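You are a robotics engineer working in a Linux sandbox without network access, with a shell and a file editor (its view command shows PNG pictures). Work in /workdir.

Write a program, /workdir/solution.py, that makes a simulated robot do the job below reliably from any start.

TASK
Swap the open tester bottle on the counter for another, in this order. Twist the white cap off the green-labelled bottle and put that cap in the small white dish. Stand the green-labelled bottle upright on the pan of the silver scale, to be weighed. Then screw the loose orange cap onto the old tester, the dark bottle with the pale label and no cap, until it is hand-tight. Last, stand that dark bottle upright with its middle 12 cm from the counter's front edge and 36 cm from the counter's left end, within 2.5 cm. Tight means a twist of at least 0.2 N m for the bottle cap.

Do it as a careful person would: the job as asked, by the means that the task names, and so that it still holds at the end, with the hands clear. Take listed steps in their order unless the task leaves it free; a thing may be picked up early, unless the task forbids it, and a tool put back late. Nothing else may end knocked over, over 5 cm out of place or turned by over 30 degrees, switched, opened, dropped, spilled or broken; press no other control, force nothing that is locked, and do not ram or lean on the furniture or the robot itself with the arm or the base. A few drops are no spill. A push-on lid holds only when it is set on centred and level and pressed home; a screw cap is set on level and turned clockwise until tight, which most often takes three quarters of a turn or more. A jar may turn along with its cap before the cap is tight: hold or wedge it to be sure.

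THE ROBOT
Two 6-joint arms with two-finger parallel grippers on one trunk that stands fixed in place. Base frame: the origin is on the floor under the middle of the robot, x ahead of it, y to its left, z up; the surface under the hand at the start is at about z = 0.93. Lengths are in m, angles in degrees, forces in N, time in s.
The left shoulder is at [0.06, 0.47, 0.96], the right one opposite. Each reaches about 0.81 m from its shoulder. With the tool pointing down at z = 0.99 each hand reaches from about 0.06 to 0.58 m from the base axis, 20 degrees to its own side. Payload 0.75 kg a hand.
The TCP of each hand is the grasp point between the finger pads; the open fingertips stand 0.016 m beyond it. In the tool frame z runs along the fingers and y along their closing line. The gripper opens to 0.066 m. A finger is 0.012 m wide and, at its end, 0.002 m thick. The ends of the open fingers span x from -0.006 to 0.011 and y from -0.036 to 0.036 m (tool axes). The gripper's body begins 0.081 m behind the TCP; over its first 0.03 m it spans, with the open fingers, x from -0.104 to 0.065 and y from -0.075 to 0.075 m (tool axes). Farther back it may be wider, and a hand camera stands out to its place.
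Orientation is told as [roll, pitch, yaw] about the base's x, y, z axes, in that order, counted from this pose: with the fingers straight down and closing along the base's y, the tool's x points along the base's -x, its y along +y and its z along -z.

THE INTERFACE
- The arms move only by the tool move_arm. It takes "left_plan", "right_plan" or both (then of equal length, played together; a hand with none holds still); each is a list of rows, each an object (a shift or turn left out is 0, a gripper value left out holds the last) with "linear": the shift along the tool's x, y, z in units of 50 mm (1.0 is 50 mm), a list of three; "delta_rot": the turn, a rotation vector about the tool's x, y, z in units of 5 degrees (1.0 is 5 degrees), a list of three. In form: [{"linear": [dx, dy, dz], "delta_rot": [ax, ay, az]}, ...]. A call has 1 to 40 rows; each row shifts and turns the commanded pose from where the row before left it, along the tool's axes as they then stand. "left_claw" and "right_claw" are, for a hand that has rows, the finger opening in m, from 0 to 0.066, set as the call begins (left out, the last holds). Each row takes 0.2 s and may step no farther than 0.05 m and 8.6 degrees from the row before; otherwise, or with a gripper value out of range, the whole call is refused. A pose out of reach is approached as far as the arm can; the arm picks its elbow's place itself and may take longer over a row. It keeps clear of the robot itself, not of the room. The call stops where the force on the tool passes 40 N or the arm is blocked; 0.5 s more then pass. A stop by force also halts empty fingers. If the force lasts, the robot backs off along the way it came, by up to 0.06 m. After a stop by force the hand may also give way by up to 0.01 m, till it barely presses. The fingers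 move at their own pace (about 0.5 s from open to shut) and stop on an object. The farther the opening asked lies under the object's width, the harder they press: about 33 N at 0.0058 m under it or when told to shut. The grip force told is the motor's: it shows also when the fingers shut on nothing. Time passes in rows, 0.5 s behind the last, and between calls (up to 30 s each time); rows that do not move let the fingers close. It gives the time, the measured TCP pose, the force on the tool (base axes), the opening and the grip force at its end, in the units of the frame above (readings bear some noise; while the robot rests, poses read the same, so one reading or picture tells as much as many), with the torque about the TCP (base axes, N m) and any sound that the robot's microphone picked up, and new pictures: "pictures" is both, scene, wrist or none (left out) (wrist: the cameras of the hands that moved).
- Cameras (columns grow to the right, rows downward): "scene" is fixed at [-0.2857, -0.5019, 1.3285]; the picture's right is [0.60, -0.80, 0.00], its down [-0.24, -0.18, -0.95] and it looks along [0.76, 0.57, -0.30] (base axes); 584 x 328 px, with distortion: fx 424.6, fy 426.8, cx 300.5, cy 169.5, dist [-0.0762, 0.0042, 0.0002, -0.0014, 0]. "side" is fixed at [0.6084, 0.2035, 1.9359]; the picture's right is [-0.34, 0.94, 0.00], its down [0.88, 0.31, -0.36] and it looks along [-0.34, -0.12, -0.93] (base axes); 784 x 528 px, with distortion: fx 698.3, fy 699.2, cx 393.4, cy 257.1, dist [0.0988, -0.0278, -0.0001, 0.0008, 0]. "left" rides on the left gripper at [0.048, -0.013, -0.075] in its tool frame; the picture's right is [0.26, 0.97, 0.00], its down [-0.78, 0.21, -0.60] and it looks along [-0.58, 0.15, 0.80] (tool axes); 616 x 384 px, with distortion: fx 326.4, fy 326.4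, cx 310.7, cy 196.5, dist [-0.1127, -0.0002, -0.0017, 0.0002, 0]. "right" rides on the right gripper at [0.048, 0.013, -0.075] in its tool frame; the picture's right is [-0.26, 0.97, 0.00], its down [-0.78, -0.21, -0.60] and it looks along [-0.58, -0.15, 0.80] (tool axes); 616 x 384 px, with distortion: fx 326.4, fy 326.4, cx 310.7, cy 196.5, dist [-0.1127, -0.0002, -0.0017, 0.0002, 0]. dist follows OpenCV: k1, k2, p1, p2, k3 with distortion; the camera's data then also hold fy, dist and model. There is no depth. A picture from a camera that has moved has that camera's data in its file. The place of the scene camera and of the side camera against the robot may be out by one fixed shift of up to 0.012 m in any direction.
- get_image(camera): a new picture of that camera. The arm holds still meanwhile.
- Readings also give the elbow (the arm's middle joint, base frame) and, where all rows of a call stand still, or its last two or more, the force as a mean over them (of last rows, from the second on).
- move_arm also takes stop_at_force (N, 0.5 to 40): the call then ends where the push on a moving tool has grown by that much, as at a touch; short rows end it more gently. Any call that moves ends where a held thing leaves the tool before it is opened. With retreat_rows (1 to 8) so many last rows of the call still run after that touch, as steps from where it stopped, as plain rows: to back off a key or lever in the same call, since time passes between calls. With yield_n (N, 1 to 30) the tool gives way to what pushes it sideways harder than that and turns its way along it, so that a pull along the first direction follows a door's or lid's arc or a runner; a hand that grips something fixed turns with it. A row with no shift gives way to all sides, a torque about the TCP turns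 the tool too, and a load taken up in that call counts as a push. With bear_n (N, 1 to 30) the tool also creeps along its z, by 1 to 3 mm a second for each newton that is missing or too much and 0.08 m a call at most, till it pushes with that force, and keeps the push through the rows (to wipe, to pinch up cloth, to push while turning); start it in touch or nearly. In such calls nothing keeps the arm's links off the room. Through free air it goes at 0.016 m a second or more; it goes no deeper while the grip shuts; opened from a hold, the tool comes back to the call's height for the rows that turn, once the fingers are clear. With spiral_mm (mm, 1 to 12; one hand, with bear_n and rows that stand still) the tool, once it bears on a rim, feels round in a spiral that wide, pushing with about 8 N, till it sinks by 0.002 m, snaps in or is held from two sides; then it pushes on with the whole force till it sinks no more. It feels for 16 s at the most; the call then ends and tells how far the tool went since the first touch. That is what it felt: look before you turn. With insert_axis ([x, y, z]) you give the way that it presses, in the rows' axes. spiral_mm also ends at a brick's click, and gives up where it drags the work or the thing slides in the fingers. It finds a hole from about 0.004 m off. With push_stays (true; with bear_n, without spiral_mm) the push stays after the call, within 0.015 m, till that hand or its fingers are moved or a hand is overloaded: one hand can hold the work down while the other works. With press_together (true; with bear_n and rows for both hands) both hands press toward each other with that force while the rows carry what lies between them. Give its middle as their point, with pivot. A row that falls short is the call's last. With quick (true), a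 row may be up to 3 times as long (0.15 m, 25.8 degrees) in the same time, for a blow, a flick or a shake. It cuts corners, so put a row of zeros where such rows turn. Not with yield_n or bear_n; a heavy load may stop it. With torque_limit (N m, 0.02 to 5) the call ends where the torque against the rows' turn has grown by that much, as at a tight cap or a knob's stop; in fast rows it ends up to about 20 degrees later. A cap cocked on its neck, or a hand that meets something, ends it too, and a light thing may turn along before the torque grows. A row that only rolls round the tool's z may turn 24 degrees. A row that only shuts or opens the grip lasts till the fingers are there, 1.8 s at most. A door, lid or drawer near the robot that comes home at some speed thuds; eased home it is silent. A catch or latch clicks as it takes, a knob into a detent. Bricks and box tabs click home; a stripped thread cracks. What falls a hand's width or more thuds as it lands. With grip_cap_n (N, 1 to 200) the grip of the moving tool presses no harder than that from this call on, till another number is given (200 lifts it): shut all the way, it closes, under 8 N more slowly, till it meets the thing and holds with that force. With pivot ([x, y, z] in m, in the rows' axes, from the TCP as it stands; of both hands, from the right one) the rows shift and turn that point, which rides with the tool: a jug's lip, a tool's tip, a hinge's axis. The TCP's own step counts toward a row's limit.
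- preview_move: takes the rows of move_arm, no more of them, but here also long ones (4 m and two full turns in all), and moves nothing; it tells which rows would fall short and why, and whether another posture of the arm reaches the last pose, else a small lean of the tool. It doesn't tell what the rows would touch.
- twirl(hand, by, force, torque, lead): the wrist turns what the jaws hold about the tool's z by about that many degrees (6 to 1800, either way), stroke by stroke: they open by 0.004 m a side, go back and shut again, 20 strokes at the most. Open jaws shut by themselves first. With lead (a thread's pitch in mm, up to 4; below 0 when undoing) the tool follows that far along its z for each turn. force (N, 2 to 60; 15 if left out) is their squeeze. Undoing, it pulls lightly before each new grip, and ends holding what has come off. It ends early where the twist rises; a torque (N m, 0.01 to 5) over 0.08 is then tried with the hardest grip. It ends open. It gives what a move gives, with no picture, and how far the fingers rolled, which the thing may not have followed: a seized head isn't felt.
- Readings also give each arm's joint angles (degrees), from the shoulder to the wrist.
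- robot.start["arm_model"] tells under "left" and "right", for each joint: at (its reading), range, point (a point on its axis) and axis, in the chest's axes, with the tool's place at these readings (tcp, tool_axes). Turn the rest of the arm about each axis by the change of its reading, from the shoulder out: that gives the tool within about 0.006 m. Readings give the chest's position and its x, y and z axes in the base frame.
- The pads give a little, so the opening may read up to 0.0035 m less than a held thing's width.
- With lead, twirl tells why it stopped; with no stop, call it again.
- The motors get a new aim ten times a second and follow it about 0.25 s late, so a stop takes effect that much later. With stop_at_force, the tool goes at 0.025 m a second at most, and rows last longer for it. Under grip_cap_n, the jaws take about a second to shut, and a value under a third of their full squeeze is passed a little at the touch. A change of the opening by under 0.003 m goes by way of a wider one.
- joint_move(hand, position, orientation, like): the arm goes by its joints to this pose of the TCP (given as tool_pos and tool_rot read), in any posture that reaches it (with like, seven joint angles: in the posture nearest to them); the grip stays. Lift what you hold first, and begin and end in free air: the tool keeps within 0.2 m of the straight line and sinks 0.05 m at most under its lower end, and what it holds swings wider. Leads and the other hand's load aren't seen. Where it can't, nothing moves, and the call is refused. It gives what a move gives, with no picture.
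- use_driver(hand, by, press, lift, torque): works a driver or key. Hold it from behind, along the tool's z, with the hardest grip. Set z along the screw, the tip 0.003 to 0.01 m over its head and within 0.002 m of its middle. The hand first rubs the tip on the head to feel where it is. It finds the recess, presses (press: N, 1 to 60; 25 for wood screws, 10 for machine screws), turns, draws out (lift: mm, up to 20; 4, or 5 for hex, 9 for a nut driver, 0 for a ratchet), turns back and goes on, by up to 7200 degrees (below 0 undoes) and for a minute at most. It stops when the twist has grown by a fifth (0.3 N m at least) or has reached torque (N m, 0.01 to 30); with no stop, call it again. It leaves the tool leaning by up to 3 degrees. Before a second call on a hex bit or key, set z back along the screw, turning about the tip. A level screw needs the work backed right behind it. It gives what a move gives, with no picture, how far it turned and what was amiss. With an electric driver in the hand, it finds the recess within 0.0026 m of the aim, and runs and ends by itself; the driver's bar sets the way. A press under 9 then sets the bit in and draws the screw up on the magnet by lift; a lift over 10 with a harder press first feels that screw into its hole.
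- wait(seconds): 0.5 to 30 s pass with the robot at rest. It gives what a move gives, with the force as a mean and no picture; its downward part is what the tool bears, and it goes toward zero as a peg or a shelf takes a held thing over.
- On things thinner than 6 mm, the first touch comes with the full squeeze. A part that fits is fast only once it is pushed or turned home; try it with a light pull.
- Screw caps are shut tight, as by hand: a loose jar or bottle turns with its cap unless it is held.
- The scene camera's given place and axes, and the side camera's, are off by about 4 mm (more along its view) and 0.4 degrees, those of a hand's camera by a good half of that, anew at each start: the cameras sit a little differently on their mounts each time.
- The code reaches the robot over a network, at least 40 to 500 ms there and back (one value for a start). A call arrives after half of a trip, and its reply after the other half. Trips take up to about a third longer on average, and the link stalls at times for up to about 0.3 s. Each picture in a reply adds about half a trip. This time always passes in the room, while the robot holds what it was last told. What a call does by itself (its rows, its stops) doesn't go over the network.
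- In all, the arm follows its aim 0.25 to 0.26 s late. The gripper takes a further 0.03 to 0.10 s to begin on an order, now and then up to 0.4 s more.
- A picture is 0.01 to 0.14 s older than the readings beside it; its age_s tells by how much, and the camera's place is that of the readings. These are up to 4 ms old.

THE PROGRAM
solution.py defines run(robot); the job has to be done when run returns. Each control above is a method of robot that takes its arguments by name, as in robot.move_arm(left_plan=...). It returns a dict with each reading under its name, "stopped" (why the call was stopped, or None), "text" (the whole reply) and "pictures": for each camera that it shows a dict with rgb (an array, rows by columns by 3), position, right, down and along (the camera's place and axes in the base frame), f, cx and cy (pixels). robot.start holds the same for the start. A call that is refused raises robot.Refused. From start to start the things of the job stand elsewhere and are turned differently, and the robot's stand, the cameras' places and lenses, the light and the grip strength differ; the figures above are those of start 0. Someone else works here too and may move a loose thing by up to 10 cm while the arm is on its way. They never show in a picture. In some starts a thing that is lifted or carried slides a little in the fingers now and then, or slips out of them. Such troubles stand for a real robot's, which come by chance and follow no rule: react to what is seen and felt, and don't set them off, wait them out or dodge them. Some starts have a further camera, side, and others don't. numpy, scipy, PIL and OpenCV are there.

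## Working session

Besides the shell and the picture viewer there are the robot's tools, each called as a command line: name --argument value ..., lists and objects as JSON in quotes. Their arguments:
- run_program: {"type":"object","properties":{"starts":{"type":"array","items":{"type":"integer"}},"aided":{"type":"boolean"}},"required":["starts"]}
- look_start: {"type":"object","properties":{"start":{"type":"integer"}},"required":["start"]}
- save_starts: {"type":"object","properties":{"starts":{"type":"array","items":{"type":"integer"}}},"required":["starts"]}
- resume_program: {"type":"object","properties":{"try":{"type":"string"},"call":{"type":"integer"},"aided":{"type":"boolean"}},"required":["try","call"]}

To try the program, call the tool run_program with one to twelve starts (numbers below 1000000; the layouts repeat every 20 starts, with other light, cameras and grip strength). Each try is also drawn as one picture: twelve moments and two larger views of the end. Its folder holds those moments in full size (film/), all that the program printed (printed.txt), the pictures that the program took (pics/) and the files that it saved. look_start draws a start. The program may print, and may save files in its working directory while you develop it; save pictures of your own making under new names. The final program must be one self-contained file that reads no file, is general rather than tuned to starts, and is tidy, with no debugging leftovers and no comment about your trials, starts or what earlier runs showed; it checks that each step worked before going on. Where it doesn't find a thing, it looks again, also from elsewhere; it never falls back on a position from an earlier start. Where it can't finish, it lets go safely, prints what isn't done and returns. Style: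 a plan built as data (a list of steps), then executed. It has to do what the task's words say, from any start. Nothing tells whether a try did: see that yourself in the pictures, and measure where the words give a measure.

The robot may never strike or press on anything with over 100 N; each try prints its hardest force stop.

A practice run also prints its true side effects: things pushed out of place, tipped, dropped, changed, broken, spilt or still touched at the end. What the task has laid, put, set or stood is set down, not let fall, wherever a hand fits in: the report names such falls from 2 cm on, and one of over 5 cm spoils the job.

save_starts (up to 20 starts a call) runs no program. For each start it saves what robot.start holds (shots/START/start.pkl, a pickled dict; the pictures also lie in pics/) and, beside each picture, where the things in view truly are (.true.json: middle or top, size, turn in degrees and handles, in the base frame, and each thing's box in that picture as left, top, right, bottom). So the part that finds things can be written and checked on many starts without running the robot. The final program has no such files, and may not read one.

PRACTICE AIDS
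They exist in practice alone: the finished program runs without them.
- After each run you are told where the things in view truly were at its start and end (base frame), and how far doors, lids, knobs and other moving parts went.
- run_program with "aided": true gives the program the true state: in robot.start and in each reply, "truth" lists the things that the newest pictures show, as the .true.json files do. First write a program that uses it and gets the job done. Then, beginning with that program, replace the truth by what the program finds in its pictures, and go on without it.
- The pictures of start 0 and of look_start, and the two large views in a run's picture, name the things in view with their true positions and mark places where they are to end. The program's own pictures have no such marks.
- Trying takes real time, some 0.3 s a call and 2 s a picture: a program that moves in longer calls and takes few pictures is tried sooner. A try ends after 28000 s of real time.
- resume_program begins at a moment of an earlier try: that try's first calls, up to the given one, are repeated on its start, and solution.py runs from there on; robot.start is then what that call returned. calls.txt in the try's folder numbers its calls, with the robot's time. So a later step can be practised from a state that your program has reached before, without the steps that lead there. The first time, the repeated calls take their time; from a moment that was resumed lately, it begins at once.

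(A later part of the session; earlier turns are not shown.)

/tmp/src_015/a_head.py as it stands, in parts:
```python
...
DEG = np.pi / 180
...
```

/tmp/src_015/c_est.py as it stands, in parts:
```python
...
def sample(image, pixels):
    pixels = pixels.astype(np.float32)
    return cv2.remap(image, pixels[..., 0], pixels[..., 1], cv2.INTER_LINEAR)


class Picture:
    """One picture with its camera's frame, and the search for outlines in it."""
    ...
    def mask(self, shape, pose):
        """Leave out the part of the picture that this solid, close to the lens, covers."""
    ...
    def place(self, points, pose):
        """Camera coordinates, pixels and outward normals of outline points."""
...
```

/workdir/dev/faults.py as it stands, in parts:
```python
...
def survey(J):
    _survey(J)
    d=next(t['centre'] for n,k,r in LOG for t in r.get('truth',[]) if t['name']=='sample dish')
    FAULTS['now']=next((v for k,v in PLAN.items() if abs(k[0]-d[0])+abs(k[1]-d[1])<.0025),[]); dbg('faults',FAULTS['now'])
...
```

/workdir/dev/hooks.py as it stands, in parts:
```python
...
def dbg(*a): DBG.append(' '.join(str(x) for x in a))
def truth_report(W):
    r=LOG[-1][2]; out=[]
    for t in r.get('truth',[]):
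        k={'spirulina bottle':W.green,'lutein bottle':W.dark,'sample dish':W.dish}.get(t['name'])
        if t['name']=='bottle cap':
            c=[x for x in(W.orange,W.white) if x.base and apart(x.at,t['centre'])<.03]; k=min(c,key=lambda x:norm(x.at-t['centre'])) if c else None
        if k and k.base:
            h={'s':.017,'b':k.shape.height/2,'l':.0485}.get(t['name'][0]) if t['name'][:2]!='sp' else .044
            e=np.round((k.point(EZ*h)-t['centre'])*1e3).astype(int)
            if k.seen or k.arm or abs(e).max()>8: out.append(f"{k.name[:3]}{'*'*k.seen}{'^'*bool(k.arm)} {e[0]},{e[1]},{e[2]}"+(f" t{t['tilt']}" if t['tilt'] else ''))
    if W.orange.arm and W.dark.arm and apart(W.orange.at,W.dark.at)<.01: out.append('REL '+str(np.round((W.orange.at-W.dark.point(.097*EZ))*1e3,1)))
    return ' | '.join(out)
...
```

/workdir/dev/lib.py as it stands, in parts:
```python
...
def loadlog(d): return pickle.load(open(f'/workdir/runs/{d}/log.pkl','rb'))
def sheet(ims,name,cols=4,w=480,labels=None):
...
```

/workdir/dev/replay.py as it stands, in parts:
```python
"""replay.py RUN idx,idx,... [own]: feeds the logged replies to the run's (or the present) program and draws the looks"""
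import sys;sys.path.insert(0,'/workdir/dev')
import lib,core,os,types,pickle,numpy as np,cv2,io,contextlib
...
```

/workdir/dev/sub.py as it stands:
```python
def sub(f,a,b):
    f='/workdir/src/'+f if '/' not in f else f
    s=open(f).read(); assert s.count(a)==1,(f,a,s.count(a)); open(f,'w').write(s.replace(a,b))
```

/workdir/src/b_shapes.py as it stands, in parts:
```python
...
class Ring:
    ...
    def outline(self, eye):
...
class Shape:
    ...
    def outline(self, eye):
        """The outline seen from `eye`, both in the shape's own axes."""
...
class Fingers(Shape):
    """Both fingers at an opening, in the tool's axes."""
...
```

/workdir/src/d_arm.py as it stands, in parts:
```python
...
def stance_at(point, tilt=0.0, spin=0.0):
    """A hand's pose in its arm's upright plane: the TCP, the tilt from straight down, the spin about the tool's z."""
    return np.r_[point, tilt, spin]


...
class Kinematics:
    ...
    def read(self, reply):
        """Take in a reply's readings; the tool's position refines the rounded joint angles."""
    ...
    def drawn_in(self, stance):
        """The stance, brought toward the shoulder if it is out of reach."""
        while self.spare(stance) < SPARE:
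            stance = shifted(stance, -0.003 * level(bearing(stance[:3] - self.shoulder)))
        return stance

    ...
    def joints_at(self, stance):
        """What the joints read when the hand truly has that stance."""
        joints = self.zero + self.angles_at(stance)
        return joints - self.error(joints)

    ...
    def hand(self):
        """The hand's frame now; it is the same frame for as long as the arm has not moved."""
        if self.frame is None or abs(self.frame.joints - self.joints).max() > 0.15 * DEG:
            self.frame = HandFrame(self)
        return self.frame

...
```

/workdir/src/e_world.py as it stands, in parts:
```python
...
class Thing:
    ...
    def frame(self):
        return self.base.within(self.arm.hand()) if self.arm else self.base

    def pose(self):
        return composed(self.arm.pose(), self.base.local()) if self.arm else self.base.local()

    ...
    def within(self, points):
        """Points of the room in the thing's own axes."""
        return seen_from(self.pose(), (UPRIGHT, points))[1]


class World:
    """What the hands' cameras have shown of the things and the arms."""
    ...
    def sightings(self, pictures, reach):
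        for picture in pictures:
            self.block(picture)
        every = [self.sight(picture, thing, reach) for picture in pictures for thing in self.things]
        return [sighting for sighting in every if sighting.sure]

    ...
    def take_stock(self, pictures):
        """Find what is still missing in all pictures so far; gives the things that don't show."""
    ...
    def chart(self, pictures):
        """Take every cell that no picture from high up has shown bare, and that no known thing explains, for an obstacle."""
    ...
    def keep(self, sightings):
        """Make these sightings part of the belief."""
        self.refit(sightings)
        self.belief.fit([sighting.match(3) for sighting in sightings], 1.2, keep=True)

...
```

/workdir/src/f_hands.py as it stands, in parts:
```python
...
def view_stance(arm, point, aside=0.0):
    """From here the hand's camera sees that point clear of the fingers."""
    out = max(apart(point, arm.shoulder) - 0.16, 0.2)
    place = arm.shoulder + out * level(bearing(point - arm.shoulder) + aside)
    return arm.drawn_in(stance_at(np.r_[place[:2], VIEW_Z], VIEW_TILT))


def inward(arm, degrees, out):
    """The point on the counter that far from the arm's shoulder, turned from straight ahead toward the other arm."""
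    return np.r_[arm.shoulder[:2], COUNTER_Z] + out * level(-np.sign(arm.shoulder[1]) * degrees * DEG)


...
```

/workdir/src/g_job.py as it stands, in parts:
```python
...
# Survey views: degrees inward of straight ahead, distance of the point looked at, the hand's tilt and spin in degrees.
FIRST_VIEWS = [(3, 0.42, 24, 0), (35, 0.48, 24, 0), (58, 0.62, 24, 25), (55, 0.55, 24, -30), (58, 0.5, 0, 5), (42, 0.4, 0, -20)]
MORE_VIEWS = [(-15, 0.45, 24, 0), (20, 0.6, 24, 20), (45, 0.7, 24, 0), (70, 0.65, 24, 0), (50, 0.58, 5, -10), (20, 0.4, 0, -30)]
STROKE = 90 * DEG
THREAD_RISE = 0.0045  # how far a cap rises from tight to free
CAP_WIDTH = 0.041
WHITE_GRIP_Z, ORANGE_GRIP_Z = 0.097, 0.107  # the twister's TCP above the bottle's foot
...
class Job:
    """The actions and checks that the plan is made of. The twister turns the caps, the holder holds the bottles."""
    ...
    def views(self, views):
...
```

```bash
cd /workdir && cat > /tmp/t5.py <<'EOF'
import sys;sys.path.insert(0,'/workdir/dev')
import replay,lib,core,numpy as np,cv2,types,io,contextlib,os
m=core.mod()
def go(D,draw=False):
    L=lib.loadlog(D)
    class R:
        start=L[0][2]; i=0
        class Refused(Exception): pass
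        def __getattr__(s,n):
            def f(**k):
                R.i+=1; return L[R.i][2]
            return f
    J=m.Job(R()); W=J.world
    P=J.views(m.FIRST_VIEWS); miss=W.take_stock(P)
    print(D,'missing',[t.name for t in miss])
    S=W.sightings(P,.012)
    print('  ',{t.name[:4]:[f'{P.index(s.picture)}:{s.quality:.2f}' for s in S if s.name==t.name] for t in W.things})
    if not miss:
        W.keep(S); W.chart(P)
        T={}
        for n,k,r in L[:R.i+1]:
            for t in r.get('truth',[]): T[t['name']]=np.array(t.get('centre',t.get('top')))
        e=lambda t,n:np.round((t.at-T[n])[:2]*1e3).astype(int)
        print('   err',e(W.green,'spirulina bottle'),e(W.dark,'lutein bottle'),e(W.dish,'sample dish'),e(W.scale,'scale'),'corner',np.round((W.counter.at-T['scale']-[-.25,.14,0])[:2]*1e3))
    if draw:
        room=W.counter.shape.room; im=np.dstack([np.clip(room*3000,0,255).astype(np.uint8)]*3)
        lib.sheet([p.rgb for p in P]+[cv2.resize(im,None,fx=6,fy=6,interpolation=0)[::-1]],'a',4,400)
for i,d in enumerate(sys.argv[1:]): go(d,i==0)
EOF
python3 /tmp/t5.py 016_start39 016_start36 016_start32 016_start34 016_start37 016_start38
```

```text
016_start39 missing ['counter']
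   {'gree': ['2:0.85', '3:0.85', '4:0.86', '5:0.84', '6:0.77', '7:0.85', '8:0.72', '9:0.89', '10:0.81', '11:0.87'], 'dark': ['2:0.74', '4:0.77', '7:0.89', '9:0.91', '11:0.77'], 'oran': ['2:0.74', '7:0.77', '8:0.84'], 'dish': ['3:0.71', '4:0.76', '6:0.92', '7:0.92', '10:0.85', '11:0.89'], 'scal': ['1:0.78', '2:0.76', '3:0.78', '4:0.73', '5:0.77', '8:0.74', '9:0.78', '10:0.78', '11:0.72']}
016_start36 missing []
   {'gree': ['2:0.82', '3:0.81', '4:0.86', '5:0.81', '6:0.66', '7:0.78', '8:0.78', '9:0.83', '10:0.76', '11:0.80'], 'dark': ['2:0.72', '3:0.62', '4:0.82', '5:0.69', '7:0.78', '9:0.86', '11:0.76'], 'oran': ['3:0.63', '4:0.57', '7:0.73', '8:0.79', '10:0.73'], 'dish': ['2:0.73', '3:0.69', '10:0.83', '11:0.90'], 'scal': ['1:0.78', '2:0.79', '3:0.70', '4:0.73', '5:0.73', '7:0.75', '8:0.73', '9:0.74', '10:0.76', '11:0.74'], 'coun': ['2:0.84', '3:0.85', '8:0.89', '9:0.90', '10:0.88', '11:0.65']}
   err [ 1 -2] [ 2 -3] [-3 -1] [3 0] corner [2. 4.]
016_start32 missing []
   {'gree': ['2:0.86', '3:0.85', '4:0.86', '5:0.83', '7:0.82', '8:0.74', '9:0.84', '10:0.83', '11:0.84'], 'dark': ['2:0.71', '3:0.62', '4:0.80', '5:0.67', '6:0.68', '7:0.83', '9:0.86', '11:0.86'], 'oran': ['2:0.77', '3:0.59', '4:0.76', '7:0.84', '8:0.87'], 'dish': ['3:0.81', '4:0.82', '5:0.75', '6:0.88', '7:0.91', '8:0.79', '10:0.84'], 'scal': ['1:0.79', '2:0.77', '3:0.69', '4:0.75', '5:0.66', '7:0.72', '8:0.78', '9:0.78', '10:0.78', '11:0.72'], 'coun': ['2:0.89', '3:0.90', '8:0.89', '9:0.90', '10:0.89', '11:0.89']}
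   err [0 1] [2 1] [0 0] [-1  3] corner [-3.  4.]
016_start34 missing []
   {'gree': ['2:0.85', '3:0.85', '4:0.86', '5:0.78', '7:0.77', '8:0.68', '9:0.82', '10:0.79', '11:0.81'], 'dark': ['2:0.76', '3:0.68', '4:0.81', '5:0.66', '6:0.72', '7:0.84', '9:0.89', '11:0.82'], 'oran': ['2:0.78', '3:0.61', '4:0.76', '7:0.82', '8:0.84'], 'dish': ['3:0.80', '4:0.80', '5:0.72', '6:0.88', '7:0.92', '10:0.87', '11:0.82'], 'scal': ['1:0.81', '2:0.77', '3:0.69', '4:0.78', '5:0.73', '7:0.73', '8:0.76', '9:0.79', '10:0.79', '11:0.74'], 'coun': ['2:0.87', '3:0.90', '8:0.88', '9:0.90', '10:0.89', '11:0.86']}
   err [-4  1] [-4  0] [-6  0] [-5  3] corner [-5.  5.]
016_start37 missing []
   {'gree': ['2:0.86', '3:0.86', '4:0.86', '5:0.80', '7:0.83', '8:0.83', '9:0.88', '10:0.80', '11:0.82'], 'dark': ['2:0.69', '3:0.65', '4:0.78', '5:0.61', '6:0.64', '7:0.83', '9:0.90', '11:0.80'], 'oran': ['2:0.76', '3:0.73', '7:0.83', '10:0.84'], 'dish': ['3:0.62', '4:0.68', '6:0.88', '7:0.90', '10:0.75', '11:0.86'], 'scal': ['1:0.71', '2:0.70', '3:0.66', '4:0.70', '5:0.66', '7:0.77', '8:0.77', '9:0.77', '10:0.73', '11:0.76'], 'coun': ['2:0.88', '3:0.90', '8:0.89', '9:0.90', '10:0.88', '11:0.89']}
   err [ 3 -3] [ 4 -3] [ 0 -4] [3 0] corner [2. 2.]
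016_start38 missing []
   {'gree': ['2:0.82', '3:0.82', '4:0.85', '5:0.85', '7:0.79', '8:0.73', '9:0.83', '10:0.79', '11:0.82'], 'dark': ['2:0.66', '3:0.64', '4:0.82', '5:0.64', '7:0.83', '9:0.85', '11:0.79'], 'oran': ['2:0.73', '3:0.58', '4:0.70', '5:0.55', '7:0.84', '8:0.83'], 'dish': ['3:0.68', '4:0.69', '5:0.74', '6:0.86', '7:0.86', '10:0.89', '11:0.88'], 'scal': ['1:0.76', '2:0.80', '3:0.69', '4:0.74', '5:0.68', '8:0.74', '9:0.77', '10:0.74', '11:0.78'], 'coun': ['2:0.88', '3:0.90', '8:0.89', '9:0.90', '10:0.89', '11:0.89']}
   err [ 3 -2] [ 4 -3] [-1 -2] [4 0] corner [4. 5.]
```

View /workdir/v/a.png

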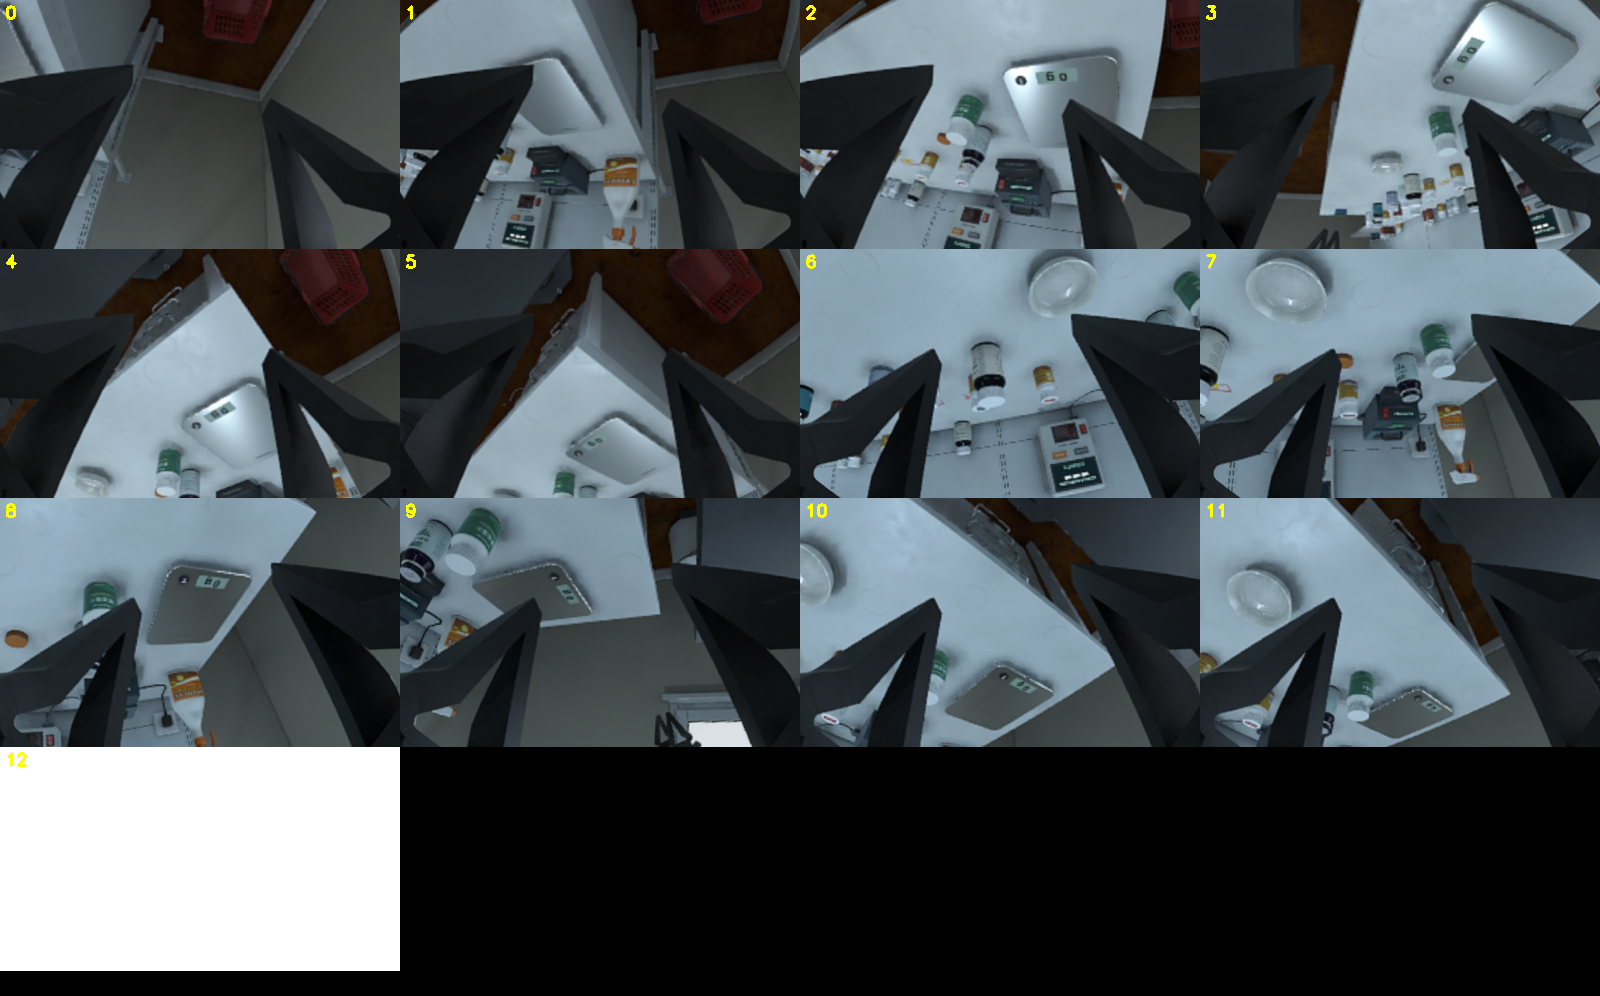

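```bash
cd /workdir && cat > /tmp/t6.py <<'EOF'
import sys;sys.path.insert(0,'/workdir/dev')
import lib,core,numpy as np,cv2
m=core.mod(); DEG=m.DEG
L=lib.loadlog('016_start39')
class R: start=L[0][2]
W=m.World(R()); shot=L[0][2]['pictures']
for v in eval(sys.argv[1]):
  out=[]
  for arm in W.arms:
    deg,o,tilt,spin=v
    st=arm.drawn_in(m.stance_at(m.view_stance(arm,m.inward(arm,deg,o))[:3],tilt*DEG,-np.sign(arm.shoulder[1])*spin*DEG))
    arm.joints=arm.joints_at(st); arm.frame=None
    p=m.Picture(shot[arm.name],arm.camera.within(arm.hand())); p.mask(m.Fingers(.066),arm.hand().pose())
    eye=p.frame.pose()[1]; r=[]
    for cx,cy in (.18,.26),(.23,.16),(.28,.21),(.33,.21),(.23,.56):
        pts=W.counter.shape.outline(eye-[cx,cy,.93]); n=[]
        for E in m.FRONT_EDGE,m.LEFT_EDGE:
            ok=eye[0]-cx>-.02 if E is m.FRONT_EDGE else eye[1]-cy<.02
            px=p.place(E,(np.eye(3),np.array([cx,cy,.93])))[1]; n.append(int((m.sample(p.clear,px[None])>.9).sum())*ok)
        r.append('%2d/%2d'%tuple(n))
    out.append(f"{eye[:2].round(2)} "+' '.join(r))
  print(v,' || '.join(out))
EOF
python3 /tmp/t6.py "m.FIRST_VIEWS+m.MORE_VIEWS+[(52,.6,24,-33),(48,.6,24,-40),(45,.62,15,-40),(40,.64,24,-50),(35,.6,10,-55)]"
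```

```text
(3, 0.42, 24, 0) [0.24 0.45]  0/ 0  0/ 0  0/ 0  0/ 0  0/30 || [ 0.24 -0.45]  0/ 0  0/ 0  0/ 0  0/ 0  0/ 0
(35, 0.48, 24, 0) [0.25 0.32]  0/ 0  0/ 0  0/ 0  0/ 0  0/ 4 || [ 0.25 -0.32]  0/ 0  0/ 9  0/ 7  0/11  0/ 0
(58, 0.62, 24, 25) [0.24 0.12]  0/14 11/17  0/20  0/20  3/ 0 || [ 0.24 -0.12]  0/25  0/34  0/33  0/33  8/ 3
(55, 0.55, 24, -30) [0.25 0.22]  9/ 0 34/ 0  0/ 3  0/ 3  8/ 0 || [ 0.25 -0.22]  7/36  7/27  0/28  0/24 21/40
(58, 0.5, 0, 5) [0.2  0.21]  9/19  0/ 0  0/10  0/ 6  0/ 0 || [ 0.2  -0.21]  8/26  0/33  0/33  0/33  0/ 6
(42, 0.4, 0, -20) [0.2  0.35]  5/ 0  0/ 0  0/ 0  0/ 0  0/ 0 || [ 0.21 -0.35]  7/22  0/32  0/27  0/24  0/ 0
(-15, 0.45, 24, 0) [0.27 0.51]  0/ 0  0/ 0  0/ 0  0/ 0  0/26 || [ 0.27 -0.51]  0/ 0  0/ 0  0/ 0  0/ 0  0/ 0
(20, 0.6, 24, 20) [0.4  0.32]  0/ 0  0/ 0  0/ 0  0/ 0  0/13 || [ 0.4  -0.32]  0/ 0  0/ 0  0/ 0  0/ 0  0/ 0
(45, 0.7, 24, 0) [0.38 0.14]  0/ 9  0/15  0/18  7/22  0/ 0 || [ 0.38 -0.14]  0/16  0/25  0/28  1/31  0/ 0
(70, 0.65, 24, 0) [0.19 0.07]  9/ 0  0/ 0  0/ 0  0/ 0  0/ 0 || [ 0.19 -0.07]  9/28  0/19  0/18  0/14  0/39
(50, 0.58, 5, -10) [0.29 0.19]  8/21  8/ 0  7/27  0/27  8/ 0 || [ 0.29 -0.19]  8/24  8/29  7/32  0/36  8/22
(20, 0.4, 0, -30) [0.24 0.42]  8/ 0  0/ 0  0/ 0  0/ 0  8/27 || [ 0.25 -0.42]  9/12  9/19  0/15  0/15  8/ 0
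(52, 0.6, 24, -33) [0.3  0.19]  7/ 0 16/ 0 28/ 0  0/ 0  7/ 0 || [ 0.3  -0.19]  8/32  6/26  6/29  0/27  7/40
(48, 0.6, 24, -40) [0.32 0.21]  7/ 0 17/ 0 30/ 0 43/ 0  7/ 0 || [ 0.32 -0.21]  7/31  6/28  6/31 12/29  6/40
(45, 0.62, 15, -40) [0.36 0.2 ]  8/ 0 11/ 0 24/10 39/10  6/ 0 || [ 0.36 -0.2 ]  7/30  6/29  5/34  8/33  6/38
(40, 0.64, 24, -50) [0.39 0.23]  0/ 0  2/ 0 16/ 0 28/ 2  1/ 0 || [ 0.39 -0.23]  0/26  0/28  6/33  6/33  0/37
(35, 0.6, 10, -55) [0.4  0.27]  8/ 8 27/ 0 35/ 0 46/ 0  6/ 0 || [ 0.4  -0.27]  1/33  7/35  6/38 15/35 16/40
```

```bash
cd /workdir && cat > /tmp/e3.py <<'EOF'
import sys;sys.path.insert(0,'/workdir/dev')
from sub import sub
sub('g_job.py','''FIRST_VIEWS = [(3, 0.42, 24, 0), (35, 0.48, 24, 0), (58, 0.62, 24, 25), (55, 0.55, 24, -30), (58, 0.5, 0, 5), (42, 0.4, 0, -20)]
MORE_VIEWS = [(-15, 0.45, 24, 0), (20, 0.6, 24, 20), (45, 0.7, 24, 0), (70, 0.65, 24, 0), (50, 0.58, 5, -10), (20, 0.4, 0, -30)]
''','''FIRST_VIEWS = [(3, 0.42, 24, 0), (35, 0.48, 24, 0), (58, 0.62, 24, 25), (55, 0.55, 24, -30),
               (35, 0.6, 10, -55), (58, 0.5, 0, 5), (42, 0.4, 0, -20)]
MORE_VIEWS = [(-15, 0.45, 24, 0), (20, 0.6, 24, 20), (45, 0.7, 24, 0), (70, 0.65, 24, 0),
              (48, 0.6, 24, -40), (50, 0.58, 5, -10), (20, 0.4, 0, -30)]
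''')
EOF
python3 /tmp/e3.py && python3 dev/mk.py all hooks harness && cp -r src /tmp/src_017
cat > dev/res.py <<'EOF'
"""res.py GLOB: one line a try: troubles, disturbances, worst belief error, twist"""
import sys,glob,os,re
for d in sorted(glob.glob('/workdir/runs/'+sys.argv[1]),key=lambda d:int(d.split('start')[1])):
    if not os.path.exists(d+'/dbg.txt'): continue
    T=open(d+'/dbg.txt').read().split('\n')
    first=[l for l in T if l.startswith('STEP')][1].split()[1]
    tw=[l for l in T if l.startswith('  tw')]
    ev=[l.strip()[:90] for l in T if l.startswith(('TROUBLE','   #')) or 'SLID' in l and 'cap' not in l]
    print(os.path.basename(d),'survey',first,'strokes',len(tw),'last',tw[-1].split()[-3:] if tw else '',*ev,sep=' | ')
EOF
```

```text
(no output)
```

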